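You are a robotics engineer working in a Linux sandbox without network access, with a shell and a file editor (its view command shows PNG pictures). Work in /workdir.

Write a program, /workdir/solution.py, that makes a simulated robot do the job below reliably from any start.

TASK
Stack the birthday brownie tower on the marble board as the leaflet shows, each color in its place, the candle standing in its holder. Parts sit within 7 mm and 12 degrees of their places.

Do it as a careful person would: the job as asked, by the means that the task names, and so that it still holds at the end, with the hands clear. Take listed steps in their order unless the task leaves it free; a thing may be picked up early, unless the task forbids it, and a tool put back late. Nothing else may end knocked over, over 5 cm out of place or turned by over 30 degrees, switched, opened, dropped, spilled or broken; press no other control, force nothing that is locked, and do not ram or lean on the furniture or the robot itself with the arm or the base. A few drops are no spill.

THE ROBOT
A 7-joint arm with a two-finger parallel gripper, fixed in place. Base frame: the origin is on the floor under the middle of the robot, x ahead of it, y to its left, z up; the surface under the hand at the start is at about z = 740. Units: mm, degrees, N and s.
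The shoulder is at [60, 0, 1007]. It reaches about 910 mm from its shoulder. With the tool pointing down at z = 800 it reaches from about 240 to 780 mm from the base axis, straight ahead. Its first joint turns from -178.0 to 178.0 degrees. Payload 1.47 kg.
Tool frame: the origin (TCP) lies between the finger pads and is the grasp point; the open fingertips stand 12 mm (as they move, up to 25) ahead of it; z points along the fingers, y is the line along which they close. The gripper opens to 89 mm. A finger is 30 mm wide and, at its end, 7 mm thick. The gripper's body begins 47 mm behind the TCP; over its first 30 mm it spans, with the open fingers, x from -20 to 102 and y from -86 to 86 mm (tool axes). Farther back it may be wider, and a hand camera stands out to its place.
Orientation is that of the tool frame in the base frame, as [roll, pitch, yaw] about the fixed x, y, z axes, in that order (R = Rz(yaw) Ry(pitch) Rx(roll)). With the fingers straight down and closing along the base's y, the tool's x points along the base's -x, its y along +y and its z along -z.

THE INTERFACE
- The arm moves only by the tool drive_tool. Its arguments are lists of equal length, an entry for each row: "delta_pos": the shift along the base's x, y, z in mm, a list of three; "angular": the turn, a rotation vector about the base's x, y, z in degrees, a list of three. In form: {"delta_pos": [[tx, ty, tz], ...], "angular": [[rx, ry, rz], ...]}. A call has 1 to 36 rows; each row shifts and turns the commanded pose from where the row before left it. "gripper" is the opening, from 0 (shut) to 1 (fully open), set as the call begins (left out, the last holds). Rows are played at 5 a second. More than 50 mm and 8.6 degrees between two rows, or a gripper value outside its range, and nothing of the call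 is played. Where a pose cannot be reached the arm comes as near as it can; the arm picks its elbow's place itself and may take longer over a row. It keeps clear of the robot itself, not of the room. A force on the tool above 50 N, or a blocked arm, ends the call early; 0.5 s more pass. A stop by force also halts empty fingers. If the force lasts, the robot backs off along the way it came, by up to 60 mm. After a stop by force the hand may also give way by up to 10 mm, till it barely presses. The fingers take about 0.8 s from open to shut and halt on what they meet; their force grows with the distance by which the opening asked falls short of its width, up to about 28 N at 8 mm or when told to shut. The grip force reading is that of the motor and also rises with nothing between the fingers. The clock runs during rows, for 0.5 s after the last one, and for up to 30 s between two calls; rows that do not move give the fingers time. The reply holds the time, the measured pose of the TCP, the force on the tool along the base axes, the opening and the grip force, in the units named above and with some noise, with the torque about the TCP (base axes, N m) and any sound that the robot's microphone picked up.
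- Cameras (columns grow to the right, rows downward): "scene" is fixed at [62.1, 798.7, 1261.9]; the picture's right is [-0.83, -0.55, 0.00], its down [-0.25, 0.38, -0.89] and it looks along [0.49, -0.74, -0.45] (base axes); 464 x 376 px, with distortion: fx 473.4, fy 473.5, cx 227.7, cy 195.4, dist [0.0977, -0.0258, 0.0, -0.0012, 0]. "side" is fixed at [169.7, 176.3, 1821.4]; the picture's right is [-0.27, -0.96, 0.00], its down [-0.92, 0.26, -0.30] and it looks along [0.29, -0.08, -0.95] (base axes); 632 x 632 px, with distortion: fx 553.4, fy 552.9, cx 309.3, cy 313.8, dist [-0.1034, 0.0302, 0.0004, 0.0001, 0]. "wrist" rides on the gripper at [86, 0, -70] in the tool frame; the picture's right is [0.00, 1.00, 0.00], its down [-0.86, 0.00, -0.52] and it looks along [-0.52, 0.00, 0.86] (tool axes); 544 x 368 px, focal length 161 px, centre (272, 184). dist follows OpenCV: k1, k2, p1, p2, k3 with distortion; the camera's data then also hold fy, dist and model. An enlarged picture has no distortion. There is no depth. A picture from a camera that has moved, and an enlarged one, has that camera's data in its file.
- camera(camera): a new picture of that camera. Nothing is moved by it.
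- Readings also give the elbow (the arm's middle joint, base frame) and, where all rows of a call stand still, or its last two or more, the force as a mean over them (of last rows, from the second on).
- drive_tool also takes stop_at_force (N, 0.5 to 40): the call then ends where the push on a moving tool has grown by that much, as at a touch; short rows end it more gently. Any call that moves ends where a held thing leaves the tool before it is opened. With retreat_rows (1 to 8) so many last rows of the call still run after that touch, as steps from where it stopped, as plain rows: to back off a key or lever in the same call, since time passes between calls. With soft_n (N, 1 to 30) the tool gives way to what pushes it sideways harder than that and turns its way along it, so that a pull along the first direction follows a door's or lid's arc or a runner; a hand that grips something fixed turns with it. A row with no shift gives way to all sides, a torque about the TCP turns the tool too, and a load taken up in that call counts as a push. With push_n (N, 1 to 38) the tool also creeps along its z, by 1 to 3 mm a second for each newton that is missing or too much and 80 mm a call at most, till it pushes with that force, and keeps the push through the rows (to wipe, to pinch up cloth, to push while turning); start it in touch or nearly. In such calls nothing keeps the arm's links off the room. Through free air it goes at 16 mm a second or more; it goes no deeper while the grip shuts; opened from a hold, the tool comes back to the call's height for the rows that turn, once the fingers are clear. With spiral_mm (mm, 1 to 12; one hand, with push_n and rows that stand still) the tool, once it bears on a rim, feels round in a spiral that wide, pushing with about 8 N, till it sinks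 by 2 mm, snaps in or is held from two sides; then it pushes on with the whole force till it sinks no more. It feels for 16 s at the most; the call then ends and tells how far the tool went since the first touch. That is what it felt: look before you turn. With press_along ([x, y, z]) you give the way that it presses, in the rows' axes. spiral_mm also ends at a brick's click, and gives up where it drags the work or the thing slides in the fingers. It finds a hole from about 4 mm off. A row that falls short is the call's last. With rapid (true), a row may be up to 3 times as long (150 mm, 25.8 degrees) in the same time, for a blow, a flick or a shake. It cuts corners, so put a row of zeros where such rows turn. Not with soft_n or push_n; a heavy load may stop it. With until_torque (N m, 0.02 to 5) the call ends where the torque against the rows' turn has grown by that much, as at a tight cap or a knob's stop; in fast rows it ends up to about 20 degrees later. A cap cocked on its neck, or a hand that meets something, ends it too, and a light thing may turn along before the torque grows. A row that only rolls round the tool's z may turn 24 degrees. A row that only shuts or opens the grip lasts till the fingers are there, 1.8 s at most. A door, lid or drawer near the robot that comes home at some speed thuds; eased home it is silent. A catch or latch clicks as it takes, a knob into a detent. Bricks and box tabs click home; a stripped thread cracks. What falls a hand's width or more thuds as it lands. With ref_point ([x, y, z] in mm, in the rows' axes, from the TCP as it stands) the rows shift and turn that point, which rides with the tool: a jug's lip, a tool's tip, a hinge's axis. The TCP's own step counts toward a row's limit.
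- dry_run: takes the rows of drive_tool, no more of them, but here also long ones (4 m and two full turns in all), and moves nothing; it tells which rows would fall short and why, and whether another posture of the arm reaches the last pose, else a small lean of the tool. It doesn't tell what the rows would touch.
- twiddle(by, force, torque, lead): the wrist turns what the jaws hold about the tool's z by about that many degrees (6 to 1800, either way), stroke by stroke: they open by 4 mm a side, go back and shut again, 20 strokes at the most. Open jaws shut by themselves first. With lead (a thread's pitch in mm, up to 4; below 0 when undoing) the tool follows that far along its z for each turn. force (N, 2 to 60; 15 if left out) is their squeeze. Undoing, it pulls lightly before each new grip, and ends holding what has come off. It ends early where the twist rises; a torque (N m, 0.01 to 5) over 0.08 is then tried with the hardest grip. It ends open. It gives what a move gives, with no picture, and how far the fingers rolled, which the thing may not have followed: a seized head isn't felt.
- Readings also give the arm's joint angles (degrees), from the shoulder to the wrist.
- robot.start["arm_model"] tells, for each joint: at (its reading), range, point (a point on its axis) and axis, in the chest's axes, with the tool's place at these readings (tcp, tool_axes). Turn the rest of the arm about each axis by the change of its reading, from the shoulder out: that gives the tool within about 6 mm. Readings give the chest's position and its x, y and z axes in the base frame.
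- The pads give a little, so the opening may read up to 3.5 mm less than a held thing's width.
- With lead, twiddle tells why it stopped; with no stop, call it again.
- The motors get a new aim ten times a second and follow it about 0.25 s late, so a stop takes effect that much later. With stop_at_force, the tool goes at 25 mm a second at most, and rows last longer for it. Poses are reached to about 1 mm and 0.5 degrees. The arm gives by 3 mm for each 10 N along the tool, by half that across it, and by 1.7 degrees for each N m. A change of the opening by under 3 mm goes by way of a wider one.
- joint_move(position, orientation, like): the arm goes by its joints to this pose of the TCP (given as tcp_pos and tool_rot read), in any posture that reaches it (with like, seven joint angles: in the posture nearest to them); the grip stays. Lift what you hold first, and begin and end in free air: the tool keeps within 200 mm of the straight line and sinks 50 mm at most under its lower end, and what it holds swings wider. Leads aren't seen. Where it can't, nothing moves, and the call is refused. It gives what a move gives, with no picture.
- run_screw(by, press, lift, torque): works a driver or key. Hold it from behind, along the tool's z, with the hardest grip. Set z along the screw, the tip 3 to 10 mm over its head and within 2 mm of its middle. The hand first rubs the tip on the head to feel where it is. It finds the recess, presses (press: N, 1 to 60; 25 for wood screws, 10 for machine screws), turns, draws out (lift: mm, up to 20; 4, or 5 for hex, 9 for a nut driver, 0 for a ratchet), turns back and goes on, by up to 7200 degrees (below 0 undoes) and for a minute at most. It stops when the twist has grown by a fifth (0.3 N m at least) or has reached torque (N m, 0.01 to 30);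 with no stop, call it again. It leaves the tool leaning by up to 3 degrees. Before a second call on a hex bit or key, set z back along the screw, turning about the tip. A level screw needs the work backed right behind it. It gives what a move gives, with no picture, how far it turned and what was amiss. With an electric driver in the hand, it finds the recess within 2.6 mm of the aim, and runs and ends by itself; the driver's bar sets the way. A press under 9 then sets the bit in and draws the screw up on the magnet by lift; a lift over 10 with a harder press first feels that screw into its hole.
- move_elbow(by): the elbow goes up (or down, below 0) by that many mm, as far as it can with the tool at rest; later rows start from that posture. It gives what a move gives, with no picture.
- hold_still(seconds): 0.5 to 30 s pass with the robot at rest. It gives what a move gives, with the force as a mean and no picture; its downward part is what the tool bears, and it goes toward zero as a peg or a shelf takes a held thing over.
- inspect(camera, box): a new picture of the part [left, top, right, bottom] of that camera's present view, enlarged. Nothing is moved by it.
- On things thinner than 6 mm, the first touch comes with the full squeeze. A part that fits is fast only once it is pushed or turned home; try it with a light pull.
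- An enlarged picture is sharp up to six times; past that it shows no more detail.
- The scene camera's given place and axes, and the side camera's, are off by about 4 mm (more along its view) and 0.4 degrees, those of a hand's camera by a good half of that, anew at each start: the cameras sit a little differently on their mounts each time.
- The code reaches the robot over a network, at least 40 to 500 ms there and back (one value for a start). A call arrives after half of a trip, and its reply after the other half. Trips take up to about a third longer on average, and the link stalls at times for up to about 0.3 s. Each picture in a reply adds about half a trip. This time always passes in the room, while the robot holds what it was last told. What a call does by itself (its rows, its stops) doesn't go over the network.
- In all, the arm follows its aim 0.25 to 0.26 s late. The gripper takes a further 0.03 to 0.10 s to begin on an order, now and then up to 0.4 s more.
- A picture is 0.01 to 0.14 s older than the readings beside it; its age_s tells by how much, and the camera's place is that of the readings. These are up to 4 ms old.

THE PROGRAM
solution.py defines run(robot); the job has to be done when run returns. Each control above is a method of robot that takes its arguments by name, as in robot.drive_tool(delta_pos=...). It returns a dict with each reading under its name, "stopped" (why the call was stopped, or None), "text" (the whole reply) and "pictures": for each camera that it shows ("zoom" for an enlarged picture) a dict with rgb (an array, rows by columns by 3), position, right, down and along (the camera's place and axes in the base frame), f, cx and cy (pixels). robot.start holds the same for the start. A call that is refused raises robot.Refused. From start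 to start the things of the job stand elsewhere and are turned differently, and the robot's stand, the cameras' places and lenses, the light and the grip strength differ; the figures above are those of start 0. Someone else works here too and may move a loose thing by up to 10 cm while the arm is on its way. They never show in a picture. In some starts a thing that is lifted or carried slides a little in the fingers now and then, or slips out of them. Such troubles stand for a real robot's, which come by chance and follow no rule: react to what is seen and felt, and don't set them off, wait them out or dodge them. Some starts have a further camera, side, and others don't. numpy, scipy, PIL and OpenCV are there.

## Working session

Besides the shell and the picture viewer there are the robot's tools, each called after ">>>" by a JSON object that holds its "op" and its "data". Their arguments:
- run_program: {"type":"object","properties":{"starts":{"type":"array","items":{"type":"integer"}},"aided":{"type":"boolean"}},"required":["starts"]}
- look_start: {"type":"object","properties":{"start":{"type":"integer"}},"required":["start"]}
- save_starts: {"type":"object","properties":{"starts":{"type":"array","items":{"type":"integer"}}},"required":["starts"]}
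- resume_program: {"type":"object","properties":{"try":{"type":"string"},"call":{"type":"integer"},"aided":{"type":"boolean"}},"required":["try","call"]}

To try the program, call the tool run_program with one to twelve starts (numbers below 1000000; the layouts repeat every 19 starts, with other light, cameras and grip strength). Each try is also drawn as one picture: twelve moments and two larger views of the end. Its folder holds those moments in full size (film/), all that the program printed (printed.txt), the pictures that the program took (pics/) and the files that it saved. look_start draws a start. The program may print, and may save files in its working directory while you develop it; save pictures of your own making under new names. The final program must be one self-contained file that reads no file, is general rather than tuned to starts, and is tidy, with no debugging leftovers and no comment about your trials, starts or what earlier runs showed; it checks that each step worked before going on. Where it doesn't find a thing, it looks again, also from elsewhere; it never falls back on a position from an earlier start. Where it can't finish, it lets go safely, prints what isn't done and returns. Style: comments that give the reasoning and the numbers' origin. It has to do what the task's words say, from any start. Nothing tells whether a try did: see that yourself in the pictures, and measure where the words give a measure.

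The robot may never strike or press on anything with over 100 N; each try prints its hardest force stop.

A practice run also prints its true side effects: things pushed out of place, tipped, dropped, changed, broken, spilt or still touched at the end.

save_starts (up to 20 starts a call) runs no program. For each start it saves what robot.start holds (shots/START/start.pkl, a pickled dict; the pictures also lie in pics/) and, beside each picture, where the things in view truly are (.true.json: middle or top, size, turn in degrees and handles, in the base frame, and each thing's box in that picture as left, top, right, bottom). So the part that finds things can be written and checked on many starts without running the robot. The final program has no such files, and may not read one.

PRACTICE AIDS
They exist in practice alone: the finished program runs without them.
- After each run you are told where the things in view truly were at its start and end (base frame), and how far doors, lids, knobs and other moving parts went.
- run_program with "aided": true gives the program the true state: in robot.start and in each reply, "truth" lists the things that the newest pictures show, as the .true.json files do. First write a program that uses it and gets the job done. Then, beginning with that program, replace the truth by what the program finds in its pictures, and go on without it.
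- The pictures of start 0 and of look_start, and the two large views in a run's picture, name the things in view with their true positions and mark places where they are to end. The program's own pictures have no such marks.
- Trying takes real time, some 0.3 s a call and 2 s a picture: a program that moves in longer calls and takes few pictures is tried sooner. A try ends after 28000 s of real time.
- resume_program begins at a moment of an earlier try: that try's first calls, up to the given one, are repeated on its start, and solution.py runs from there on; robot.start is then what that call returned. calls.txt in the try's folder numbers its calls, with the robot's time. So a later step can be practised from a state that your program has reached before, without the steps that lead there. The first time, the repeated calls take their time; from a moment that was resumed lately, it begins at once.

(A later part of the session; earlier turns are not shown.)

```bash
cd /workdir && sed -n 330,814p src/d_job.py
```

```text
            # So small a lean is within the fit's error: the thing stands upright.
            found.axes = turn(Z * found.yaw)
            found = fit([found], views, self.things, SLIDE + RISE + SPIN)
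        if found.match < (0.8 if body.kind in PLAIN else 0.6):
            raise Mishap(f"the {body.kind} is not where it seemed to be")
        body.become(found)
        body.sure = True
        self.things.append(body)

    # ------------------------------------------------------------ taking hold

    @staticmethod
    def grip_pose(point, depth, yaw, tilt, width, slant=0.0):
        """The pose with the pads round this point and their leading corner a depth beyond it,
        straight down or at a slant. Tilted pads lead with one corner, so the point is taken
        nearer that corner."""
        side = 1 if tilt + slant >= 0 else -1
        lead = -Z * depth - heading(yaw) * side * 15 * (1 - abs(tilt + slant) / 45)
        corner = point + turn(heading(yaw + 90) * slant) @ lead
        return np.r_[corner - attitude(yaw, tilt) @ [-15 * side, 0, fingertip(width)], yaw, tilt]

    def stances(self, body):
        """Yields (cost, yaw, tilt, slant) for the ways to take a body so that a turn about the line
        of closing, by its slant, will stand it upright. Pins are best taken at a tilt of 25: the
        wrist camera then looks past the fingers straight down, and the arm reaches 100 mm further."""
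        pin, up = body.kind in PINS, body.axes[:, 2]
        if pin:
            yaws = range(-90, 91, 15) if up[2] > 0.95 else [bearing(up), bearing(-up)]
        else:
            levelest = min(abs(body.axes[2, :2]))
            yaws = [bearing(np.cross(axis, Z) * sign) for axis in body.axes.T[:2] for sign in (1, -1)
                    if abs(axis[2]) < levelest + 0.15]
        best, tilts = (25, (25, 33, 41, 10, 0, -10, -20, -30)) if pin else (0, (0, 15, 30, -15, -30))
        for yaw, tilt in itertools.product(yaws, tilts):
            slant = np.degrees(np.arctan2(up @ heading(yaw), up[2]))
            upright = wrap(tilt + slant)
            awkward = abs(tilt - best) + 2 * abs(upright - best) + abs(upright - np.clip(upright, *self.TILTS))
            yield awkward, yaw, tilt, slant

    def square_grips(self, square, shallow):
        """Yields (cost, pose, opening). In a crowd the fingers open less, reach less deep, or take
        the square off its middle."""
        reaches = [] if shallow else [(0, self.DEEP, 58), (8, self.DEEP, 52)]
        reaches += [(60, self.SHALLOW, 52), (70, self.SHALLOW, 48)]
        for cost, yaw, tilt, _ in self.stances(square):
            for (extra, depth, opening), aside in itertools.product(reaches, (0, 8, -8, 15, -15)):
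                point = square.centre + Z * HIGH / 2 + heading(yaw) * aside
                pose = self.grip_pose(point, depth + abs(tilt) / 4, yaw, tilt, SIDE)
                yield cost + extra + 3 * abs(aside), pose, opening

    def pin_grips(self, pin):
        """Yields (cost, pose, opening). The holder is taken by its tube, just clear of the flange;
        the candle so high that the fingers will stay clear of the holder."""
        level, depth, width = (9.5, 6, 13) if pin.kind == "holder" else (6, 8, 7)
        for cost, yaw, tilt, slant in self.stances(pin):
            pose = self.grip_pose(pin.along(level), depth, yaw, tilt, width, slant)
            yield from ((cost, pose, 34), (cost + 15, pose, width + 9))

    def fallen_grips(self, pin):
        """Yields (cost, pose, opening) for a pin that has fallen over. The pads bite as far past the
        holder's flange or the candle's axis as the floor allows: best across the pin, at a pinch askew."""
        level, width, widest = (1.25, 21, 90) if pin.kind == "holder" else (12, 7, 40)
        point, up, outward = pin.along(level), pin.axes[:, 2], bearing(pin.centre)
        offsets = pin.points - point
        for skew, tilt in itertools.product(range(0, 360, 20), (-30, -15, 0, 15, 30, 41)):
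            yaw = outward + wrap(bearing(up) + skew - outward)
            axes = attitude(yaw, tilt)
            askew = abs(wrap(skew, 180)) * np.hypot(*up[:2])
            span = 2 * abs(offsets @ axes[:, 1]).max()
            upright = upright_tilt(pin.relative(point, axes))
            short = max(0, abs(upright - np.clip(upright, *self.TILTS)) - REST[pin.kind])   # of being laid to rest
            for aside, (room, most) in itertools.product((0, 5, -5, 10, -10, 13, -13), ((13, 5), (6, 2.5))):
                lower_corner = 15 * abs(axes[2, 0]) + aside * axes[2, 0]
                bite = min(most, (offsets[:, 2].min() + lower_corner + 0.3) / axes[2, 2])
                if bite > 1.8 and askew <= widest:
                    pose = np.r_[point - axes @ [aside, 0, fingertip(width) - bite], yaw, tilt]
                    yield askew + 4 * short + 2 * abs(aside) - 10 * bite - 2 * room, pose, span + room

    def grasps(self, body, shallow):
        """Yields the options for taking a body."""
        if body.kind in SQUARES:
            grips = self.square_grips(body, shallow)
        else:
            grips = itertools.chain(self.pin_grips(body) if body.lean < 75 else (),
                                    self.fallen_grips(body) if body.lean > 30 else ())
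        for cost, pose, opening in grips:
            # Little turning is better than much, and near things go before far ones.
            yaw = pose[3]
            cost += abs(yaw - bearing(body.centre)) / 8 + abs(yaw - self.arm.aim[3]) / 15 + 30 * (abs(yaw) > 135)
            cost += apart(body.centre, self.board.centre) / 30
            # A grasp that has failed gives way to others, and so does one that serves only to move a pin elsewhere.
            cost += 40 * sum(abs(pose - failed).max() < 12 for failed in self.failed)
            if body.kind in PINS and not plantable(body.relative(pose[:3], attitude(*pose[3:]))):
                cost += 150
            yield Option(cost, pose, self.hover(body, pose), opening, body)

    def hover(self, body, pose):
        """The pose above a grasp at which the fingertips are well clear of the thing."""
        return raised(pose, body.top + 44 - pose[2])

    def best_grasp(self, bodies, shallow):
        option = self.cheapest([option for body in bodies for option in self.grasps(body, shallow)], 6)
        if option is None:
            raise Mishap(f"no room or reach to take the {bodies[0].kind}")
        return option

    def fetch(self, bodies, shallow=False):
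        """Takes the handiest of these things, looking at it and its neighbours once more just before."""
        arm = self.arm
        bodies = list(dict.fromkeys(self.uppermost(body) for body in bodies))
        for body in [body for body in bodies if not body.sure]:
            self.examine(body)
        self.unwind()
        option = self.best_grasp(bodies, shallow)
        body = option.body
        self.failed.append(option.pose)     # till it has worked
        self.travel(option.above, option.opening)
        view = arm.look(body.centre, 50 if body.kind in PINS else 75)
        # The view of an upright hand is steep and near enough to tell a square's height too.
        if not self.refit(body, [view], rise=body.kind in SQUARES and not shallow and option.pose[4] == 0):
            body.sure = False
            raise Mishap(f"the {body.kind} is no longer where it was")
        for other in self.others(body):
            loose = other.kind in SQUARES and apart(other.centre, self.board.centre) > 100
            if loose and apart(other.centre, body.centre) < 80:
                self.refit(other, [view], noise=1.5)
        self.failed.pop()
        _, pose, above, opening, _ = self.taken = self.best_grasp([body], shallow)
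        self.failed.append(pose)
        self.travel(above, opening, rest=0)
        if arm.move(raised(pose, 4), pose, step=[5, 2], feel=3):
            if arm.position[2] > pose[2] + 3:
                body.sure = False
                raise Mishap(f"the fingers met something on their way down to the {body.kind}")
            arm.move(raised(arm.aim, 1))
        # Asking for 6 mm less than a square's width holds it without crushing it.
        arm.grip(0 if body.kind in PINS else SIDE - 6)
        if not self.holds(body.kind):
            body.sure = False
            width = arm.width
            arm.grip(opening)
            raise Mishap(f"the fingers closed to {width:.0f} mm on the {body.kind}")
        self.failed.pop()
        self.things.remove(body)
        self.load = body.relative(arm.position, arm.axes)
        # The pads centre the thing and turn it square to themselves.
        self.load.centre[1] = 0
        if abs(self.load.axes[1, 2]) < ASKEW:
            self.load.axes = turn(Y * (180 - upright_tilt(self.load)))
        if body.kind in PINS:
            arm.move(raised(arm.aim, 24), step=6, rest=0)   # straight up, out of its hole

    def holds(self, kind):
        """Whether the opening fits the thing: a holder is 13 to 30 mm across, the candle 7, a square 42."""
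        low, high = {"holder": (9, 32), "candle": (3.5, 9)}.get(kind, (38.5, 47))
        return low < self.arm.width < high

    def measure_load(self, view, noise=0.0):
        """Brings the load's place in the hand up to date. Between the pads it can only shift
        along them, most readily downwards, and turn about the line of closing."""
        arm = self.arm
        if not self.holds(self.load.kind):
            raise Mishap(f"the {self.load.kind} is no longer in the hand")
        ahead, across = heading(arm.aim[3]), arm.axes[:, 1]
        freedoms = [np.r_[ahead * 2, 0, 0, 0], np.r_[Z * -4, 0, 0, 0], np.r_[0, 0, 0, across * 4]]
        expected = self.carried()
        found = fit([expected], [view], self.things, freedoms, margin=25, stiffness=0.004)
        if found.match > 0.5 and np.linalg.norm(found.centre - expected.centre) > noise:
            self.load = found.relative(arm.position, arm.axes)
        return found

    def holding_at(self, point, level, yaw, tilt):
        """The pose that puts the point at this level on the load's axis at that place."""
        return np.r_[point - attitude(yaw, tilt) @ self.load.along(level), yaw, tilt]

    def line_up(self, point, level, within):
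        """Brings the point at this level on the load's axis to that place; left to itself the arm
        ends up to 2.5 mm off. It heeds no change under 1 mm, so each correction goes by way of a
        pose 3 mm higher."""
        arm = self.arm
        for gain in (1, 0.8, 0.6, 0.5, 0.5, 0.5, 0.5, 0.5):
            error = point - self.carried().along(level)
            if np.hypot(*error[:2]) < within and abs(error[2]) < 2:
                return
            pose = arm.aim + np.r_[gain * error, 0, 0]
            arm.move(raised(pose, 3), pose, step=3)

    def let_go(self, opening):
        """Opens, rises clear of the thing, and returns it as it now stands in the room."""
        arm = self.arm
        body = self.carried()
        arm.grip(opening)
        self.load = None
        self.things.append(body)
        arm.move(self.hover(body, arm.aim), step=15)
        return body

    # ------------------------------------------------------------ the squares

    def slot(self, index):
        """The square at this place of the plan, as it should stand."""
        kind, forward, left, layer = PLAN[index]
        offset = [forward * PITCH, left * PITCH, HIGH * (layer + 0.5)]
        return Body(kind, self.board.mouth + self.board.axes @ offset, self.board.axes)

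    def occupant(self, slot):
        """The square that stands in this slot, near enough to be trued up there, or None."""
        for thing in self.all_of(slot.kind):
            near = apart(thing.centre, slot.centre) < 14 and abs(thing.top - slot.top) < 6
            if near and thing.sure and thing.lean < 6:
                return thing
        return None

    def built(self):
        return [square for square in (self.occupant(self.slot(index)) for index in range(len(PLAN))) if square]

    @staticmethod
    def misfit(square, slot):
        """How far a square is off, as a share of the 7 mm and 12 degrees allowed."""
        return max(apart(square.centre, slot.centre) / 7, abs(wrap(square.yaw - slot.yaw, 90)) / 12)

    def placing(self, goal, height, tilt):
        """The best option for setting the load down at the goal, or None. A finger's rib is 14 mm
        thick and the gaps are 15 mm, so with a neighbour on both of its axes the square is set
        down 3 mm away from one of them, which leaves the fingers room to open."""
        if gap([goal.moved(Z * 4).box], [thing.box for thing in self.things]) < 1:
            return None
        options = []
        for quarter, aside in itertools.product(range(-2, 3), (0, 3, -3, 4.5, -4.5)):
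            yaw = wrap(goal.yaw, 90) + 90 * quarter
            place = goal.moved(heading(yaw + 90) * aside)
            pose = self.holding_at(place.centre, 0, yaw, tilt)
            cost = 20 * abs(aside) + abs(yaw - self.arm.aim[3]) / 10 + abs(yaw) * (0.05 + abs(tilt) / 50)
            if abs(yaw) < 150:
                options.append(Option(cost, pose, raised(pose, height), SIDE + 5, place))
        return self.cheapest(options, 12)

    def lower(self, height):
        """Lowers the load by about this much, till it rests. The last 11 mm, by which it may have
        slid in the fingers, go at 10 mm a second."""
        arm = self.arm
        goal = raised(arm.aim, -height)
        arm.move(raised(goal, min(11, height)), raised(goal, -8), step=[5, 2], feel=2.5, rest=0)
        if arm.position[2] > goal[2] + 11:
            arm.move(raised(arm.aim, 15))
            raise Mishap(f"the {self.load.kind} met something above its place")

    def set_down(self, option):
        """Carries the load over its place, checks it and the board there, and sets it down."""
        arm, centre, (yaw, tilt) = self.arm, option.body.centre, option.pose[3:]
        height = option.above[2] - option.pose[2]
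        self.travel(option.above)
        if height > HIGH:
            view = arm.look(self.carried().centre, 110)
            load = self.measure_load(view, noise=4)
            if self.on_board(load) and not self.board_stays([view], load):
                raise Mishap("the board is no longer where it was")
            height -= 7
            arm.move(self.holding_at(centre + Z * height, 0, yaw, tilt), step=3)
        self.line_up(centre + Z * height, 0, 1.0)
        self.lower(height)
        body = self.let_go(option.opening)
        if body.kind in SQUARES and body.lean < 15:
            body.become(Body(body.kind, [*body.centre[:2], centre[2]], turn(Z * yaw)))
            body.sure = self.refit(body, [arm.look(body.centre, 55)])
        if not body.sure:
            self.examine(body)

    def park(self):
        """Sets the load down on a roomy bare place, turned as far towards upright as the hand can tilt
        and a pin can rest. A thing that then still leans on its edge settles on the nearest side."""
        tilt = upright_tilt(self.load)
        tilt = np.clip(tilt - np.copysign(REST.get(self.load.kind, 0), tilt), *self.TILTS)
        hanging = self.carried(np.r_[0, 0, 0, 0, tilt])
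        tips = [attitude(0, tilt) @ [x, 0, fingertip(self.arm.width)] for x in (-15, 15)]
        height = hanging.centre[2] - np.vstack([hanging.points, *tips])[:, 2].min()
        boxes = [thing.box for thing in self.things]

        def drawback(spot):
            astray = max(0, abs(np.hypot(*spot.centre[:2]) - 560) - 60)     # in this ring the hand can lean any way
            return astray + apart(spot.centre, self.board.centre) / 3 - min(gap([spot.box], boxes), 100)

        for spot in sorted(self.bare, key=drawback)[:12]:
            option = self.placing(spot.moved(Z * (height - HIGH / 2)), 35, tilt)
            if option:
                return self.set_down(option)
        raise Mishap("no free place to set the load down")

    def fill(self, index):
        """Brings a square to this place of the plan, or trues up the one that is there."""
        slot = self.slot(index)
        square = self.occupant(slot)
        height = HIGH + 12
        if square and not self.load:
            self.trued[index] += 1
            self.fetch([square], shallow=True)
            height = 4
        elif not self.load:
            loose = [thing for thing in self.others(*self.built()) if thing.kind in SQUARES]
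            # A square that has come to lie on the board has to go first, whatever its colour.
            choices = list(filter(self.on_board, loose)) or [thing for thing in loose if thing.kind == slot.kind]
            if not choices:
                raise Mishap(f"no {slot.kind} square is to be seen")
            self.fetch(choices)
        # A square that needs the hand to lean far is set down elsewhere first, to be taken anew.
        tilt = upright_tilt(self.load)
        ready = self.load.kind == slot.kind and abs(tilt) < 20 and self.carried(np.r_[0, 0, 0, 0, tilt]).lean < 5
        option = ready and self.placing(slot, height, tilt)
        if option:
            self.set_down(option)
        else:
            self.park()

    def check_tower(self):
        """Looks straight down on the tower, since setting one thing down may nudge another."""
        self.unwind()
        self.travel(self.arm.facing(self.board.along(9 + HIGH), 0, 22, 250))
        view = self.look(self.board.along(9 + HIGH), 110)
        if not self.board_stays([view]):
            raise Mishap("the board is no longer where it was")
        for square in self.built():
            if not self.refit(square, [view], noise=0.5):
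                square.sure = False
                raise Mishap(f"a {square.kind} square of the tower is out of place")

    # ------------------------------------------------------------ holder and candle

    def socket(self, kind):
        """What a pin goes into."""
        return self.all_of("iced" if kind == "holder" else "holder")[0]

    def planted(self, pin):
        """Whether the pin stands upright with its foot at the bottom of its hole."""
        socket = self.socket(pin.kind)
        seat = socket.mouth - Z * SINK[pin.kind]
        foot = pin.along(-pin.half[2])
        return pin.sure and pin.lean < 10 and apart(foot, seat) < 4 and abs(foot[2] - seat[2]) < 4

    def plant(self, kind):
        """Sets the holder's peg in the iced square, or the candle in the holder."""
        arm, socket = self.arm, self.socket(kind)
        if not self.load:
            if not self.all_of(kind):
                raise Mishap(f"the {kind} is not to be seen")
            self.fetch(self.all_of(kind))
        option = self.load.kind == kind and self.planting(socket)
        if not option:
            return self.park()
        yaw, foot = option.pose[3], -self.load.half[2]
        # After two misses, the aim is varied by about the play between pin and hole.
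        for nudge in [(0, 0), (0, 0), (0.7, 0), (-0.7, 0), (0, 0.7), (0, -0.7), (0.8, 0.8), (-0.8, -0.8)]:
            # From 25 mm short of it, at a tilt of up to 30, the fingers don't hide the hole, which a miss may shift.
            tilt = min(upright_tilt(self.load), 30)
            self.travel(self.holding_at(socket.mouth + Z * 14 - heading(yaw) * 25, foot, yaw, tilt))
            self.find_hole(socket)
            self.measure_pin(socket)
            mouth = socket.mouth + [*nudge, 0]
            arm.move(self.holding_at(mouth + Z * 9, foot, yaw, upright_tilt(self.load)), step=10)
            self.measure_pin(socket)
            self.line_up(mouth + Z * 3, foot, 0.45)
            # 6 N let the pin's bevel guide it in, and are still gentle on the cake.
            arm.move(raised(arm.aim, -SINK[kind] - 8), step=1, feel=6, rest=0)
            sunk = mouth[2] - self.carried().along(foot)[2]
            if sunk > SINK[kind] / 2:
                return self.examine(self.let_go(arm.width + 10))
            arm.move(raised(arm.aim, sunk + 14), step=5, rest=0)
        raise Mishap(f"the {kind} does not go into the {socket.kind}")

    def planting(self, socket):
        """The best option for putting the load into the socket, or None. With the line of closing
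        towards the scene camera, that camera sees just the shifts and turns that the pads leave free."""
        sideways = bearing(socket.centre - self.arm.robot.start["pictures"]["scene"]["position"]) + 90
        seat, options = socket.mouth - Z * SINK[self.load.kind], []
        for half_turn, off in itertools.product((0, 180), (0, 20, -20, 40, -40)):
            yaw = wrap(sideways + half_turn + off)
            pose = self.holding_at(seat, -self.load.half[2], yaw, upright_tilt(self.load))
            options.append(Option(abs(off) + abs(yaw) / 2, pose, raised(pose, 30), self.arm.width + 10, socket))
        return self.cheapest(options, 3) if plantable(self.load) else None

    def find_hole(self, socket):
        """Brings the socket's place up to date: by its outline, then more finely by its dark hole."""
        view = self.look(socket.mouth, 32)
        if not self.refit(socket, [view], noise=0.1):
            socket.sure = False
            raise Mishap(f"the {socket.kind} is no longer where it was")
        hole = fit([Body("hole", socket.mouth)], [view], [], SLIDE, margin=6)
        if hole.match > 0.7:
            socket.centre = socket.centre + hole.centre - socket.mouth

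    def measure_pin(self, socket):
        """The wrist camera looks along a held pin, so the scene camera measures it better. That
        camera's place is known only to a few mm, so its view is first shifted till it shows the
        socket where the wrist camera found it."""
        side = self.arm.look((self.carried().centre + socket.centre) / 2, 65, "scene")
        shifts = [np.r_[axis * 4, 0, 0, 0] for axis in side.axes[:2]]
        around = [socket.moved(side.axes[:2].T @ shift) for shift in itertools.product((10, -10), repeat=2)]
        for guesses in ([socket] + around, [socket]):       # roughly, then finely
            found = fit(guesses, [side], self.others(socket), shifts, margin=30)
            side.position = side.position - (found.centre - socket.centre)
        if found.match < 0.6 or self.measure_load(side).match < 0.5:
            if self.measure_load(self.arm.look(self.carried().centre, 35)).match < 0.5:
                raise Mishap(f"the {self.load.kind} can't be made out in the hand")

    # ------------------------------------------------------------ the whole

    def undone(self):
        """What is not yet as the leaflet shows it, in the leaflet's order: (name, stage, step)."""
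        steps = []
        for index, (kind, forward, left, layer) in enumerate(PLAN):
            square = self.board and self.occupant(self.slot(index))
            # While a square is free to be trued up, 0.7 of what is allowed leaves 2 mm for the measurement's error.
            free = square and self.uppermost(square) is square and self.trued[index] < 3
            if not square or self.misfit(square, self.slot(index)) > (0.7 if free else 1.0):
                name = f"{kind} square at ({forward}, {left}) of layer {layer + 1}"
                steps.append((name, layer, partial(self.fill, index)))
        for stage, kind in enumerate(PINS, 3):
            if steps or not any(self.planted(pin) for pin in self.all_of(kind)):
                steps.append((kind, stage, partial(self.plant, kind)))
        return steps

    def withdraw(self):
        """After a mishap: finds out whether the load is still held, and rises clear."""
        arm = self.arm
        arm.take_aim(arm.aim[3])
        if self.load and not self.holds(self.load.kind):
            self.load = None
        with suppress(Mishap):      # a stretched arm may not get all the way up
            arm.move(raised(arm.aim, 40), step=20)
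        self.go_home()

    def work(self):
        """Does the first step that isn't done, again and again. The tower is looked over between
        its stages, and the whole table after each mishap."""
        calibrated = surveyed = False
        checked = mishaps = 0
        for _ in range(70):     # 14 squares, 2 pins and 5 checks take 21 rounds; the others are for repairs
            try:
                if not surveyed:
                    if mishaps:
                        self.withdraw()
                    else:
                        self.arm.unfold()
                    if not calibrated:
                        self.calibrate()
                        calibrated = True
                    self.survey()
                    surveyed = True
                _, stage, step = (self.undone() + [("", 5, None)])[0]
                if stage != checked and self.built():
                    self.check_tower()
                    checked = stage
                elif step:
                    step()
                else:
                    return
            except Exception as mishap:     # a refused call or an unusable picture calls for a new look too
                print(f"Looking again ({type(mishap).__name__}): {mishap}")
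                mishaps += 1
                if mishaps > self.PATIENCE:
                    return
                surveyed, checked = False, None

    def put_back(self):
        """Sets the load down where it was taken."""
        self.travel(self.taken.above)
        self.arm.move(raised(self.taken.pose, -5), step=3, feel=3)
        self.let_go(self.taken.opening)

    def retire(self):
        """Sets down what the hand may still hold, and takes the hand out of the way."""
        for release in (self.park, self.put_back, self.park):
            with suppress(Mishap, self.arm.robot.Refused):
                self.withdraw()
            with suppress(Mishap, self.arm.robot.Refused):
                if not self.load:
                    return
                release()


def run(robot):
    job = Job(robot)
    job.work()
    job.retire()
    left = [name for name, *_ in job.undone()]
    print("Not done: " + "; ".join(left) if left else "The tower stands, with holder and candle.")
```

```bash
cd /workdir && cat dev/over.py dev/off2.py dev/at.py dev/debug.py; tail -60 runs/040_start209/trace.txt
```

```text
"""python3 dev/over.py LEVEL RUNS: redoes the recorded fits with the present sources, the wrist pictures scaled so that the paper's red is LEVEL (0: as recorded)"""
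import sys,os,io,contextlib,pickle,numpy as np; sys.path.insert(0,'/workdir/dev')
from multiprocessing import Pool
LEVEL=float(sys.argv[1])
def one(run):
    from off2 import capture
    from replay import load
    with contextlib.redirect_stdout(io.StringIO()): old,job,V,F=capture(run)
    ns=load(); View=ns['View']; W=job.arm.white['wrist']; g=LEVEL/W[0] if LEVEL else 1
    keys=sorted(V); cache={}
    def nb(x):
        n=ns['Body'](x.kind,x.centre); vars(n).update(vars(x)); return n
    def conv(v,white):
        if id(v) not in cache:
            n=View.__new__(View); vars(n).update(vars(v)); n.maps={}
            scene=v.position[2]>1150 and abs(v.position[1])>400
            if not scene:
                n.rgb=ns['cv2'].GaussianBlur(np.minimum(v.raw*np.float32(g),254.5),(0,0),.8); n.white=ns['paper_colour'](n) if white is None else white
            cache[id(v)]=n
        return cache[id(v)]
    first=[conv(V[k],None) for k in keys[:7]]
    first[1].white=ns['paper_colour'](first[1])
    b0=[f['b'] for f in F if f['who']=='locate_board'][0]
    b=ns['find_board'](first[:2],740.); b1=ns['find_board'](first[:1],740.)
    white=min((ns['paper_colour'](v,b0) for v in first[2:7]),key=sum)
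    marks=min(len(ns['find_marks'](v,b)[1]) for v in first[2:7])
    l=np.log((white+4)/(W*g+4)); txt=f"{run} board {ns['apart'](b.centre,b0.centre):.1f}/{ns['wrap'](b.yaw-b0.yaw,90):.1f} m{b.match:.2f} (wrist alone {ns['apart'](b1.centre,b0.centre):.0f}) marks {marks} white err {l[0]-l[1]:.3f} {l[1]-l[2]:.3f} {l[0]:.2f}"
    R=[]
    show=[int(c.split('@')[1]) for c in os.environ.get('SHOW','').split() if run.endswith(c.split('@')[0])]
    for c in show:
        from off2 import classes
        k=max(k for k in keys if k<=c); v=conv(V[k],white); cv2=ns['cv2']
        im=np.hstack([v.rgb.astype(np.uint8),classes(v),classes(V[k])])
        for f in F:
            if f['call']==c and len(f['v'])==1:
                n=ns['_fit']([nb(x) for x in f['g']],[v],[nb(x) for x in f['o']],f['fr'],**f['k'])
                for body,off in ((n,v.rgb.shape[1]),(nb(f['b']),2*v.rgb.shape[1])):
                    for _,pts in body.parts(): cv2.polylines(im,[cv2.convexHull((v.project(pts)+[off,0]).astype(np.int32))],True,(0,255,0),1)
        cv2.imwrite(f'/tmp/show_{run[-3:]}_{c}.png',cv2.resize(im,(1260,284),interpolation=cv2.INTER_AREA)[...,::-1])
    if 'SHOW' in os.environ: return txt,R
    for f in F:
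        if f['who'] in('find_board','locate_board','measure_pin'): continue
        vs=[conv(v,white) for v in f['v']]
        n=ns['_fit']([nb(x) for x in f['g']],vs,[nb(x) for x in f['o']],f['fr'],**f['k'])
        R.append((run,f['call'],f['who'],n.kind,np.linalg.norm(n.centre-f['b'].centre),n.match,f['b'].match,n.seen,f['b'].seen))
    return txt,R
if __name__=='__main__':
    os.chdir('/tmp'); A=[]
    with Pool(2) as p:
        for t,R in p.imap(one,sys.argv[2:]): print(t,flush=True); A+=R
    pickle.dump(A,open('/tmp/over.pkl','wb'))
    G={}
    for r in A:
        if r[6]>0.6 and r[8]>0.2: G.setdefault((r[2],r[3]),[]).append(r)
    for k,R in sorted(G.items()):
        d=np.array([r[4:] for r in R]); w=min(R,key=lambda r:r[5]); x=max(R,key=lambda r:r[4])
        print('%-13s %-8s n%3d shift med %.1f max %4.1f (%s@%d) match med %.2f (was %.2f) min %.2f (was %.2f %s@%d)'%(*k,len(R),np.median(d[:,0]),d[:,0].max(),x[0][-3:],x[1],np.median(d[:,1]),np.median(d[:,2]),w[5],w[6],w[0][-3:],w[1]))
"""offline: run(RUN, upto) replays the recorded run with the sources saved in that run, capturing views by call number"""
import sys,pickle,numpy as np; sys.path.insert(0,'/workdir/dev')
from replay import Replay
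import os
def capture(run):
    src=open(f'/workdir/runs/{run}/solution.py').read(); ns={}
    exec(compile(src,'x','exec'),ns)
    V={}; J=[]; F=[]
    look=ns['Arm'].look
    def l(self,*a,**k):
        v=look(self,*a,**k); V[len(ns['_REC'])]=v; return v
    ns['Arm'].look=l
    vi=ns['View'].__init__
    def vinit(self,picture,*a,**k): vi(self,picture,*a,**k); self.raw=picture['rgb']
    ns['View'].__init__=vinit
    init=ns['Job'].__init__
    def i(self,r): init(self,r); J.append(self)
    ns['Job'].__init__=i
    f0=ns['fit']
    import copy
    def f(g,v,o,fr,*a,**k):
        b=f0(g,v,o,fr,*a,**k); F.append(dict(call=len(ns['_REC']),who=sys._getframe(1).f_code.co_name,g=copy.deepcopy(g),v=v,o=copy.deepcopy(o),fr=fr,k=k,b=copy.deepcopy(b))); return b
    ns['fit']=f
    d=os.getcwd(); os.chdir('/tmp'); ns['run'](Replay(run)); os.chdir(d)
    return ns,J[0],V,F
PAL={'brown':(120,60,0),'yellow':(255,220,0),'red':(255,0,0),'white':(255,255,255),'pink':(255,100,220),'blue':(0,60,255)}
def classes(v):
    im=np.full(v.rgb.shape,70,np.uint8)
    for k,c in PAL.items(): im[v.colour(k)>0]=c
    return im
"""python3 dev/at.py RUN a b: pictures of the calls a..b of a try without recorder"""
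import sys,glob,json,cv2,numpy as np
r=sys.argv[1];a,b=map(int,sys.argv[2:4]); cols=int(sys.argv[4]) if len(sys.argv)>4 else 4
calls=[l.split() for l in open(f'runs/{r}/calls.txt')]
ins=[(int(c[0]),float(c[1])) for c in calls if c[3] in('inspect','camera')]
P=sorted(glob.glob(f'runs/{r}/pics/*zoom.png'))
print(len(ins),len(P))
ims=[]
for (n,t),p in zip(ins,P):
    if a<=n<=b:
        j=json.load(open(p[:-3]+'json')); print(n,t,p.split('/')[-1],j['position'],np.round(j['along'],2).tolist(),np.round(j['right'],2).tolist(),j['f'])
        im=cv2.resize(cv2.imread(p),(1240//cols,838//cols),interpolation=cv2.INTER_AREA); cv2.putText(im,str(n),(4,16),0,0.55,(0,255,255),2); ims.append(im)
while len(ims)%cols: ims.append(ims[0]*0)
cv2.imwrite('/tmp/m.png',np.vstack([np.hstack(ims[i:i+cols]) for i in range(0,len(ims),cols)]))


# ================= development harness (not part of the final program)
import pickle as _pk, time as _time, traceback as _tb, sys as _sys, zlib as _zl
_LOG = []
_REC = []
_CAP = 800
_TRUTH = {'t': [], 'time': 0}
_NAME = {'fudge brownie': 'fudge', 'blondie': 'blondie', 'red velvet square': 'red', 'iced square': 'iced', 'marble board': 'board', 'candle holder': 'holder'}
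def _log(*a):
    _LOG.append(f"[{len(_REC)} t={_TRUTH['time']:.0f}] " + ' '.join(str(np.round(x, 2).tolist()) if isinstance(x, (np.ndarray, float, np.floating)) else str(x) for x in a))
class _Recorder:
    def __init__(s, robot):
        s._r = robot; s.start = robot.start; s.Refused = robot.Refused
    def __getattr__(s, name):
        def call(**kw):
            if len(_REC) > _CAP: raise SystemExit('call cap')
            r = getattr(s._r, name)(**kw)
            if name in ('joint_move', 'move_elbow') or len(kw.get('delta_pos', [])) > 7 and name == 'drive_tool': _log('   j', name, np.round(r['tcp_pos']).astype(int).tolist(), np.round(r['tool_rot']).astype(int).tolist(), np.round(r['joint angles']).astype(int).tolist())
            if r.get('stopped') and 'as was asked' not in r['stopped']: _log('   STOP', r['stopped'])
            _REC.append((name, kw, {**r, 'pictures': {c: {k: v for k, v in p.items() if k != 'rgb'} for c, p in r.get('pictures', {}).items()}}))
            if r.get('would fall short'): _log('   dry', r['text'][:260].replace('\n', ' '))
            if r.get('truth') and r.get('pictures'): _TRUTH['t'] = r['truth']
            if 't' in r: _TRUTH['time'] = r['t']
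            return r
        return call
_fit = fit
def fit(guesses, views, others, freedoms, *a, **k):
    b = _fit(guesses, views, others, freedoms, *a, **k)
    T = [t for t in _TRUTH['t'] if _NAME.get(t['name']) == b.kind]
    e = ''
    if T:
        t = min(T, key=lambda t: np.linalg.norm(b.centre - t['centre']))
        e = f"err {np.round(b.centre - t['centre'], 1).tolist()} {wrap(b.yaw - t['yaw'], 90):.1f} tilt {t['tilt']}"
    _log('   fit', _sys._getframe(1).f_code.co_name, b.kind, np.round(b.centre, 1), f'yaw {b.yaw:.1f} lean {b.lean:.1f} m {b.match:.2f} s {b.seen:.2f} d {np.round(b.centre - guesses[0].centre, 1).tolist()}', e)
    return b
def _trace(name):
    f = getattr(Job, name)
    def g(self, *a, **k):
        _log(name, *[x.kind if isinstance(x, Body) else x for x in a if not isinstance(x, list)])
        try:
            r = f(self, *a, **k)
        except Exception as m:
            _log('!!', name, m if isinstance(m, Mishap) else _tb.format_exc()[-500:]); raise
        if name in ('fetch', 'lower', 'line_up'): _log('  ->', self.arm.position, self.arm.aim, 'w', self.arm.width, 'load', self.load.centre, upright_tilt(self.load))
        if name == 'calibrate': _log('  ->', self.arm.lens, self.board.centre, self.board.yaw, self.arm.white)
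        return r
    setattr(Job, name, g)
for _n in ('calibrate', 'survey', 'examine', 'fetch', 'fill', 'park', 'lower', 'check_tower', 'plant', 'line_up', 'let_go', 'withdraw', 'go_home', 'spot_board', 'follow_board'): _trace(_n)
def _score(T):
    b = [t for t in T if t['name'] == 'marble board'][0]; R = turn(Z * wrap(b['yaw'], 90)); out = []
    for k, f, l, layer in PLAN + [('holder', 0, 0, PLAN[-1][3] + 0.5)]:
        p = np.array(b['centre']) + R @ [f * PITCH, l * PITCH, 9 + HIGH * (layer + 0.5)]
        c = [t for t in T if _NAME.get(t['name']) == k]
        if not c: out.append('?'); continue
        t = min(c, key=lambda t: np.linalg.norm(p - t['centre'])); a = abs(wrap(t['yaw'] - b['yaw'], 90)) * (k != 'holder')
        out.append(f"{np.linalg.norm(p - t['centre']):.1f}" + (f'/{a:.0f}deg' if a > 4 else '') + (f"/tilt{t['tilt']}" if t['tilt'] > 3 else ''))
    print('off:', ' '.join(out))
_run = run
def run(robot):
    t0 = _time.process_time(); _LOG.clear(); _REC.clear()
    try:
        rr = _Recorder(robot); _run(rr)
        if robot.start.get('truth') and type(robot).__name__ != 'Replay': _score(robot.camera(camera='scene')['truth'])
    except BaseException:
        _log(_tb.format_exc()); print(_tb.format_exc()[-700:])
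    finally:
        open('trace.txt', 'w').write('\n'.join(_LOG) + '\n')
        if type(robot).__name__ != 'Replay': _pk.dump((robot.start, _REC), open('rec.pkl', 'wb'))
        print(f"calls {len(_REC)} t {_TRUTH['time']:.0f} cpu {_time.process_time() - t0:.0f}")
[622 t=1091]    fit search iced [469.6, 333.0, 758.8] yaw 23.2 lean 0.0 m 0.48 s 1.01 d [10.6, -4.0, 0.0] err [24.6, 113.0, 0.8] 33.2 tilt 0
[622 t=1091]    fit search iced [489.3, 340.2, 758.8] yaw 9.9 lean 0.0 m 0.49 s 0.98 d [15.3, -23.8, 0.0] err [44.3, 120.2, 0.8] 19.9 tilt 0
[622 t=1091]    fit search iced [489.3, 340.2, 758.8] yaw 9.9 lean 0.0 m 0.49 s 0.98 d [15.3, -23.8, 0.0] err [44.3, 120.2, 0.8] 19.9 tilt 0
[622 t=1091]    fit search iced [481.0, 277.0, 758.8] yaw 12.0 lean 0.0 m 0.52 s 1.00 d [4.0, 0.0, 0.0] err [36.0, 57.0, 0.8] 22.0 tilt 0
[622 t=1091]    fit search iced [481.0, 277.0, 758.8] yaw 12.0 lean 0.0 m 0.52 s 1.00 d [4.0, 0.0, 0.0] err [36.0, 57.0, 0.8] 22.0 tilt 0
[622 t=1091]    fit search iced [482.2, 306.6, 758.8] yaw 12.0 lean 0.0 m 0.50 s 1.00 d [-0.8, -0.4, 0.0] err [37.2, 86.6, 0.8] 22.0 tilt 0
[622 t=1091]    fit search iced [482.2, 306.6, 758.8] yaw 12.0 lean 0.0 m 0.50 s 1.00 d [-0.8, -0.4, 0.0] err [37.2, 86.6, 0.8] 22.0 tilt 0
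[622 t=1091]    fit search iced [490.4, 333.0, 758.8] yaw 8.6 lean 0.0 m 0.49 s 1.00 d [1.4, -4.0, 0.0] err [45.4, 113.0, 0.8] 18.6 tilt 0
[622 t=1091]    fit search iced [490.4, 333.0, 758.8] yaw 8.6 lean 0.0 m 0.49 s 1.00 d [1.4, -4.0, 0.0] err [45.4, 113.0, 0.8] 18.6 tilt 0
[622 t=1091]    fit search iced [503.3, 259.0, 758.8] yaw 17.0 lean 0.0 m 0.53 s 1.00 d [2.3, 3.0, 0.0] err [58.3, 39.0, 0.8] 27.0 tilt 0
[622 t=1091]    fit search iced [503.3, 259.0, 758.8] yaw 17.0 lean 0.0 m 0.53 s 1.00 d [2.3, 3.0, 0.0] err [58.3, 39.0, 0.8] 27.0 tilt 0
[622 t=1091]    j drive_tool [644, 251, 987] [-180, -31, 0] [19, 14, 7, 107, -27, 34, 45]
[624 t=1099]    j drive_tool [643, -253, 986] [-180, -31, 0] [-21, 14, -5, 107, 26, 34, -45]
[626 t=1103]    fit search iced [550.3, 300.1, 758.8] yaw -0.5 lean 0.0 m 0.55 s 1.01 d [1.3, -0.9, 0.0] err [105.3, 80.1, 0.8] 9.5 tilt 0
[626 t=1103]    fit search iced [550.3, 300.1, 758.8] yaw -0.5 lean 0.0 m 0.55 s 1.01 d [1.3, -0.9, 0.0] err [105.3, 80.1, 0.8] 9.5 tilt 0
[626 t=1103]    fit search iced [553.0, 328.0, 758.8] yaw -0.9 lean 0.0 m 0.52 s 1.00 d [4.0, -3.0, 0.0] err [108.0, 108.0, 0.8] 9.1 tilt 0
[626 t=1103]    fit search iced [553.0, 328.0, 758.8] yaw -0.9 lean 0.0 m 0.52 s 1.00 d [4.0, -3.0, 0.0] err [108.0, 108.0, 0.8] 9.1 tilt 0
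[626 t=1103]    fit search iced [555.6, 340.6, 758.8] yaw 2.7 lean 0.0 m 0.52 s 0.97 d [6.6, -20.4, 0.0] err [110.6, 120.6, 0.8] 12.7 tilt 0
[626 t=1103]    fit search iced [555.6, 340.6, 758.8] yaw 2.7 lean 0.0 m 0.52 s 0.97 d [6.6, -20.4, 0.0] err [110.6, 120.6, 0.8] 12.7 tilt 0
[626 t=1103]    fit search iced [543.3, 273.2, 758.8] yaw -1.0 lean 0.0 m 0.55 s 1.00 d [-5.7, 2.2, 0.0] err [98.3, 53.2, 0.8] 9.0 tilt 0
[626 t=1103]    fit search iced [543.3, 273.2, 758.8] yaw -1.0 lean 0.0 m 0.55 s 1.00 d [-5.7, 2.2, 0.0] err [98.3, 53.2, 0.8] 9.0 tilt 0
[626 t=1103]    fit search iced [537.4, 243.4, 758.8] yaw -0.6 lean 0.0 m 0.55 s 1.02 d [-8.6, 2.4, 0.0] err [92.4, 23.4, 0.8] 9.4 tilt 0
[626 t=1103]    fit search iced [537.4, 243.4, 758.8] yaw -0.6 lean 0.0 m 0.55 s 1.02 d [-8.6, 2.4, 0.0] err [92.4, 23.4, 0.8] 9.4 tilt 0
[626 t=1103]    fit search iced [536.3, 222.3, 758.8] yaw -0.3 lean 0.0 m 0.55 s 1.02 d [-3.7, 11.3, 0.0] err [91.3, 2.3, 0.8] 9.7 tilt 0
[626 t=1103]    fit search iced [536.3, 222.3, 758.8] yaw -0.3 lean 0.0 m 0.55 s 1.02 d [-3.7, 11.3, 0.0] err [91.3, 2.3, 0.8] 9.7 tilt 0
[626 t=1103]    fit search iced [531.3, 199.9, 758.8] yaw 1.2 lean 0.0 m 0.53 s 1.03 d [-5.7, 18.9, 0.0] err [86.3, -20.1, 0.8] 11.2 tilt 0
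[626 t=1103]    fit search iced [531.3, 199.9, 758.8] yaw 1.2 lean 0.0 m 0.53 s 1.03 d [-5.7, 18.9, 0.0] err [86.3, -20.1, 0.8] 11.2 tilt 0
[626 t=1103]    fit search iced [538.8, 276.1, 758.8] yaw 0.9 lean 0.0 m 0.54 s 0.99 d [16.8, -9.9, 0.0] err [93.8, 56.1, 0.8] 10.9 tilt 0
[626 t=1103]    fit search iced [538.8, 276.1, 758.8] yaw 0.9 lean 0.0 m 0.54 s 0.99 d [16.8, -9.9, 0.0] err [93.8, 56.1, 0.8] 10.9 tilt 0
[626 t=1103] check_tower
[626 t=1103]    j drive_tool [536, 1, 940] [-180, -22, 0] [-7, -10, 7, 140, 2, 27, -2]
[628 t=1111]    fit board_stays board [582.3, 3.1, 749.8] yaw -1.7 lean 0.0 m 0.82 s 0.38 d [-1.5, 0.6, 0.0] err [-1.7, 0.1, 0.8] -0.7 tilt 0
[628 t=1111]    fit refit fudge [582.7, 2.2, 772.8] yaw -2.8 lean 0.0 m 0.97 s 0.55 d [0.3, 0.0, 0.0] err [-0.3, 0.2, 0.8] -1.8 tilt 0
[628 t=1111]    fit refit blondie [639.8, -0.6, 772.8] yaw -1.5 lean 0.0 m 0.99 s 0.67 d [-0.0, 0.4, 0.0] err [-0.2, -0.6, 0.8] -0.5 tilt 0
[628 t=1111]    fit refit blondie [524.7, 3.4, 772.8] yaw -2.6 lean 0.0 m 0.98 s 0.70 d [-0.2, 0.0, 0.0] err [-0.3, 1.4, 0.8] -0.6 tilt 0
[628 t=1111]    fit refit blondie [584.3, 59.1, 772.8] yaw 87.9 lean 0.0 m 0.98 s 0.58 d [-0.1, 0.2, 0.0] err [0.3, 0.1, 0.8] -0.1 tilt 0
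[628 t=1111]    fit refit blondie [581.7, -55.7, 772.8] yaw 88.8 lean 0.0 m 0.98 s 0.70 d [-0.1, 0.1, 0.0] err [-1.3, 0.3, 0.8] 0.8 tilt 0
[628 t=1111]    fit refit fudge [646.3, 57.7, 772.8] yaw 87.3 lean 0.0 m 0.96 s 0.74 d [0.2, 0.6, 0.0] err [1.3, -0.3, 0.8] -0.7 tilt 0
[628 t=1111]    fit refit fudge [641.8, -56.2, 772.8] yaw 88.0 lean 0.0 m 0.96 s 0.76 d [0.2, 0.3, 0.0] err [-1.2, -0.2, 0.8] -1.0 tilt 0
[628 t=1111]    fit refit fudge [530.1, 60.9, 772.8] yaw -2.4 lean 0.0 m 0.95 s 0.64 d [0.3, 0.2, 0.0] err [1.1, 0.9, 0.8] -1.4 tilt 0
[628 t=1111]    fit refit fudge [522.1, -52.3, 772.8] yaw 88.1 lean 0.0 m 0.94 s 0.69 d [-0.0, 0.1, 0.0] err [-0.9, 1.7, 0.8] -0.9 tilt 0
[628 t=1111]    fit refit fudge [611.9, 30.7, 800.8] yaw -2.6 lean 0.0 m 0.99 s 0.70 d [-0.2, 0.1, 0.0] err [-0.1, -0.3, 0.8] -0.6 tilt 0
[628 t=1111]    fit refit red [611.9, -26.3, 800.8] yaw 86.5 lean 0.0 m 0.98 s 0.98 d [0.3, 0.3, 0.0] err [-1.1, -0.3, 0.8] -1.5 tilt 0
[628 t=1111]    fit refit fudge [554.1, -24.6, 800.8] yaw -1.0 lean 0.0 m 0.98 s 0.65 d [0.0, 0.3, 0.0] err [-0.9, 0.4, 0.8] 1.0 tilt 0
[628 t=1111]    fit refit red [556.8, 35.5, 800.8] yaw -2.7 lean 0.0 m 0.98 s 0.98 d [-0.1, 0.4, 0.0] err [-0.2, 0.5, 0.8] -1.7 tilt 0
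[628 t=1111] fill 13
[628 t=1111] fetch
[628 t=1111] examine iced
[629 t=1111]    j drive_tool [549, 232, 860] [-180, 15, -51] [3, 25, 20, 104, 7, 57, 68]
[632 t=1115]    j drive_tool [527, 239, 864] [180, 0, 24] [1, 19, 28, 113, -12, 51, 11]
[635 t=1119]    j drive_tool [533, 259, 863] [-180, 15, 99] [4, 29, 36, 101, -33, 67, -46]
[637 t=1123]    fit examine iced [532.1, 251.4, 762.4] yaw 23.5 lean 18.3 m 0.49 s 1.10 d [-5.3, 8.0, 3.7] err [87.1, 31.4, 4.4] 33.5 tilt 0
[637 t=1123]    fit examine iced [530.4, 255.4, 768.6] yaw 23.3 lean 18.6 m 0.48 s 1.09 d [-1.7, 4.0, 6.2] err [85.4, 35.4, 10.6] 33.3 tilt 0
[637 t=1123] !! examine the iced is not where it seemed to be
[637 t=1123] !! fetch the iced is not where it seemed to be
[637 t=1123] !! fill the iced is not where it seemed to be
[637 t=1123] withdraw
[639 t=1126] go_home
[639 t=1126]    j drive_tool [430, 1, 1020] [180, 0, 0] [-24, -23, 21, 129, 8, 72, -8]
[640 t=1130]    j joint_move [430, 0, 1020] [180, 0, 0] [-1, -21, 1, 129, 0, 72, 0]
```

```bash
cd /workdir && grep -n "iced" runs/040_start209/trace.txt | head -40; grep -n "no longer" runs/040_start209/trace.txt; cat runs/040_start209/printed.txt | head -30
```

```text
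68:[26 t=46]    fit search iced [444.8, 221.8, 758.8] yaw -7.2 lean 0.0 m 0.72 s 0.94 d [-5.2, -1.2, 0.0] err [-0.2, 1.8, 0.8] 2.8 tilt 0
69:[26 t=46]    fit search iced [444.8, 221.8, 758.8] yaw -7.2 lean 0.0 m 0.72 s 0.94 d [-5.2, -1.2, 0.0] err [-0.2, 1.8, 0.8] 2.8 tilt 0
70:[26 t=46]    fit search iced [546.5, 396.7, 758.8] yaw -0.8 lean 0.0 m 0.59 s 0.87 d [6.5, -12.3, 0.0] err [101.5, 176.7, 0.8] 9.2 tilt 0
71:[26 t=46]    fit search iced [546.5, 396.7, 758.8] yaw -0.8 lean 0.0 m 0.59 s 0.87 d [6.5, -12.3, 0.0] err [101.5, 176.7, 0.8] 9.2 tilt 0
72:[26 t=46]    fit search iced [558.0, 393.7, 758.8] yaw 68.2 lean 0.0 m 0.58 s 0.87 d [-12.0, -15.3, 0.0] err [113.0, 173.7, 0.8] -11.8 tilt 0
73:[26 t=46]    fit search iced [558.0, 393.7, 758.8] yaw 68.2 lean 0.0 m 0.58 s 0.87 d [-12.0, -15.3, 0.0] err [113.0, 173.7, 0.8] -11.8 tilt 0
74:[26 t=46]    fit search iced [560.6, 422.4, 758.8] yaw -0.9 lean 0.0 m 0.50 s 0.99 d [5.6, -13.6, 0.0] err [115.6, 202.4, 0.8] 9.1 tilt 0
75:[26 t=46]    fit search iced [560.6, 422.4, 758.8] yaw -0.9 lean 0.0 m 0.50 s 0.99 d [5.6, -13.6, 0.0] err [115.6, 202.4, 0.8] 9.1 tilt 0
76:[26 t=46]    fit search iced [445.0, 221.4, 758.8] yaw -6.4 lean 0.0 m 0.72 s 0.94 d [19.0, -19.6, 0.0] err [-0.0, 1.4, 0.8] 3.6 tilt 0
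77:[26 t=46]    fit search iced [445.0, 221.4, 758.8] yaw -6.4 lean 0.0 m 0.72 s 0.94 d [19.0, -19.6, 0.0] err [-0.0, 1.4, 0.8] 3.6 tilt 0
78:[26 t=46]    fit search iced [550.0, 394.0, 758.8] yaw -7.0 lean 0.0 m 0.59 s 0.84 d [1.0, 15.0, 0.0] err [105.0, 174.0, 0.8] 3.0 tilt 0
79:[26 t=46]    fit search iced [550.0, 394.0, 758.8] yaw -7.0 lean 0.0 m 0.59 s 0.84 d [1.0, 15.0, 0.0] err [105.0, 174.0, 0.8] 3.0 tilt 0
80:[26 t=46]    fit search iced [567.0, 418.7, 758.8] yaw 72.4 lean 0.0 m 0.48 s 0.99 d [-18.0, -17.3, 0.0] err [122.0, 198.7, 0.8] -7.6 tilt 0
81:[26 t=46]    fit search iced [567.0, 418.7, 758.8] yaw 72.4 lean 0.0 m 0.48 s 0.99 d [-18.0, -17.3, 0.0] err [122.0, 198.7, 0.8] -7.6 tilt 0
82:[26 t=46]    fit search iced [444.5, 220.8, 758.8] yaw -6.6 lean 0.0 m 0.71 s 0.91 d [21.5, 12.8, 0.0] err [-0.5, 0.8, 0.8] 3.4 tilt 0
83:[26 t=46]    fit search iced [444.5, 220.8, 758.8] yaw -6.6 lean 0.0 m 0.71 s 0.91 d [21.5, 12.8, 0.0] err [-0.5, 0.8, 0.8] 3.4 tilt 0
116:[30 t=64]    fit search iced [445.4, 221.0, 758.8] yaw -9.3 lean 0.0 m 0.71 s 0.95 d [-4.6, -2.0, 0.0] err [0.4, 1.0, 0.8] 0.7 tilt 0
117:[30 t=64]    fit search iced [445.4, 221.0, 758.8] yaw -9.3 lean 0.0 m 0.71 s 0.95 d [-4.6, -2.0, 0.0] err [0.4, 1.0, 0.8] 0.7 tilt 0
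118:[30 t=64]    fit search iced [549.4, 394.3, 758.8] yaw 78.7 lean 0.0 m 0.58 s 0.83 d [9.4, -14.7, 0.0] err [104.4, 174.3, 0.8] -1.3 tilt 0
119:[30 t=64]    fit search iced [549.4, 394.3, 758.8] yaw 78.7 lean 0.0 m 0.58 s 0.83 d [9.4, -14.7, 0.0] err [104.4, 174.3, 0.8] -1.3 tilt 0
120:[30 t=64]    fit search iced [558.9, 397.0, 758.8] yaw 48.6 lean 0.0 m 0.54 s 0.94 d [-11.1, -12.0, 0.0] err [113.9, 177.0, 0.8] -31.4 tilt 0
121:[30 t=64]    fit search iced [558.9, 397.0, 758.8] yaw 48.6 lean 0.0 m 0.54 s 0.94 d [-11.1, -12.0, 0.0] err [113.9, 177.0, 0.8] -31.4 tilt 0
122:[30 t=64]    fit search iced [553.4, 423.2, 758.8] yaw 68.4 lean 0.0 m 0.49 s 1.01 d [-1.6, -12.8, 0.0] err [108.4, 203.2, 0.8] -11.6 tilt 0
123:[30 t=64]    fit search iced [553.4, 423.2, 758.8] yaw 68.4 lean 0.0 m 0.49 s 1.01 d [-1.6, -12.8, 0.0] err [108.4, 203.2, 0.8] -11.6 tilt 0
124:[30 t=64]    fit search iced [444.5, 221.8, 758.8] yaw 79.9 lean 0.0 m 0.72 s 0.94 d [18.5, -19.2, 0.0] err [-0.5, 1.8, 0.8] -0.1 tilt 0
125:[30 t=64]    fit search iced [444.5, 221.8, 758.8] yaw 79.9 lean 0.0 m 0.72 s 0.94 d [18.5, -19.2, 0.0] err [-0.5, 1.8, 0.8] -0.1 tilt 0
126:[30 t=64]    fit search iced [550.6, 393.8, 758.8] yaw -6.3 lean 0.0 m 0.59 s 0.82 d [1.6, 14.8, 0.0] err [105.6, 173.8, 0.8] 3.7 tilt 0
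127:[30 t=64]    fit search iced [550.6, 393.8, 758.8] yaw -6.3 lean 0.0 m 0.59 s 0.82 d [1.6, 14.8, 0.0] err [105.6, 173.8, 0.8] 3.7 tilt 0
128:[30 t=64]    fit search iced [569.9, 420.1, 758.8] yaw -1.2 lean 0.0 m 0.52 s 0.98 d [-15.1, -15.9, 0.0] err [124.9, 200.1, 0.8] 8.8 tilt 0
129:[30 t=64]    fit search iced [569.9, 420.1, 758.8] yaw -1.2 lean 0.0 m 0.52 s 0.98 d [-15.1, -15.9, 0.0] err [124.9, 200.1, 0.8] 8.8 tilt 0
130:[30 t=64]    fit search iced [444.5, 220.2, 758.8] yaw -5.8 lean 0.0 m 0.71 s 0.92 d [21.5, 12.2, 0.0] err [-0.5, 0.2, 0.8] 4.2 tilt 0
131:[30 t=64]    fit search iced [444.5, 220.2, 758.8] yaw -5.8 lean 0.0 m 0.71 s 0.92 d [21.5, 12.2, 0.0] err [-0.5, 0.2, 0.8] 4.2 tilt 0
168:[67 t=122]    fit refit iced [446.4, 222.5, 758.8] yaw 78.7 lean 0.0 m 0.85 s 0.94 d [1.9, 0.7, 0.0] err [1.4, 2.5, 0.8] -1.3 tilt 0
258:[144 t=235]    fit refit iced [444.6, 221.7, 758.8] yaw 78.5 lean 0.0 m 0.72 s 0.95 d [-1.8, -0.8, 0.0] err [-0.4, 1.7, 0.8] -1.5 tilt 0
372:[227 t=360]    fit search iced [458.2, 279.3, 758.8] yaw 13.1 lean 0.0 m 0.51 s 0.99 d [11.2, 2.3, 0.0] err [13.2, 59.3, 0.8] 23.1 tilt 0
373:[227 t=360]    fit search iced [458.2, 279.3, 758.8] yaw 13.1 lean 0.0 m 0.51 s 0.99 d [11.2, 2.3, 0.0] err [13.2, 59.3, 0.8] 23.1 tilt 0
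374:[227 t=360]    fit search iced [458.9, 290.7, 758.8] yaw 15.2 lean 0.0 m 0.51 s 0.98 d [5.9, -16.3, 0.0] err [13.9, 70.7, 0.8] 25.2 tilt 0
375:[227 t=360]    fit search iced [458.9, 290.7, 758.8] yaw 15.2 lean 0.0 m 0.51 s 0.98 d [5.9, -16.3, 0.0] err [13.9, 70.7, 0.8] 25.2 tilt 0
376:[227 t=360]    fit search iced [481.0, 278.5, 758.8] yaw 5.6 lean 0.0 m 0.53 s 1.00 d [4.0, 1.5, 0.0] err [36.0, 58.5, 0.8] 15.6 tilt 0
377:[227 t=360]    fit search iced [481.0, 278.5, 758.8] yaw 5.6 lean 0.0 m 0.53 s 1.00 d [4.0, 1.5, 0.0] err [36.0, 58.5, 0.8] 15.6 tilt 0
353:[213 t=336] !! fetch the fudge is no longer where it was
354:[213 t=336] !! fill the fudge is no longer where it was
Looking again (Mishap): the fudge is no longer where it was
Looking again (Mishap): the iced is not where it seemed to be
Looking again (Mishap): the iced is not where it seemed to be
Looking again (Mishap): the iced is not where it seemed to be
Looking again (Mishap): the iced is not where it seemed to be
Looking again (Mishap): the iced is not where it seemed to be
Looking again (Mishap): the iced is not where it seemed to be
Looking again (Mishap): the iced is not where it seemed to be
Looking again (Mishap): the iced is not where it seemed to be
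Looking again (Mishap): the iced is not where it seemed to be
Looking again (Mishap): the iced is not where it seemed to be
Looking again (Mishap): the iced is not where it seemed to be
Looking again (Mishap): the iced is not where it seemed to be
Not done: iced square at (0, 0) of layer 3; holder; candle
off: 1.4 2.2 2.8 1.4 2.0 3.2 3.2 1.4 3.2 1.0 1.0 0.0 3.2 267.0/9deg 271.3
calls 641 t 1132 cpu 145
```

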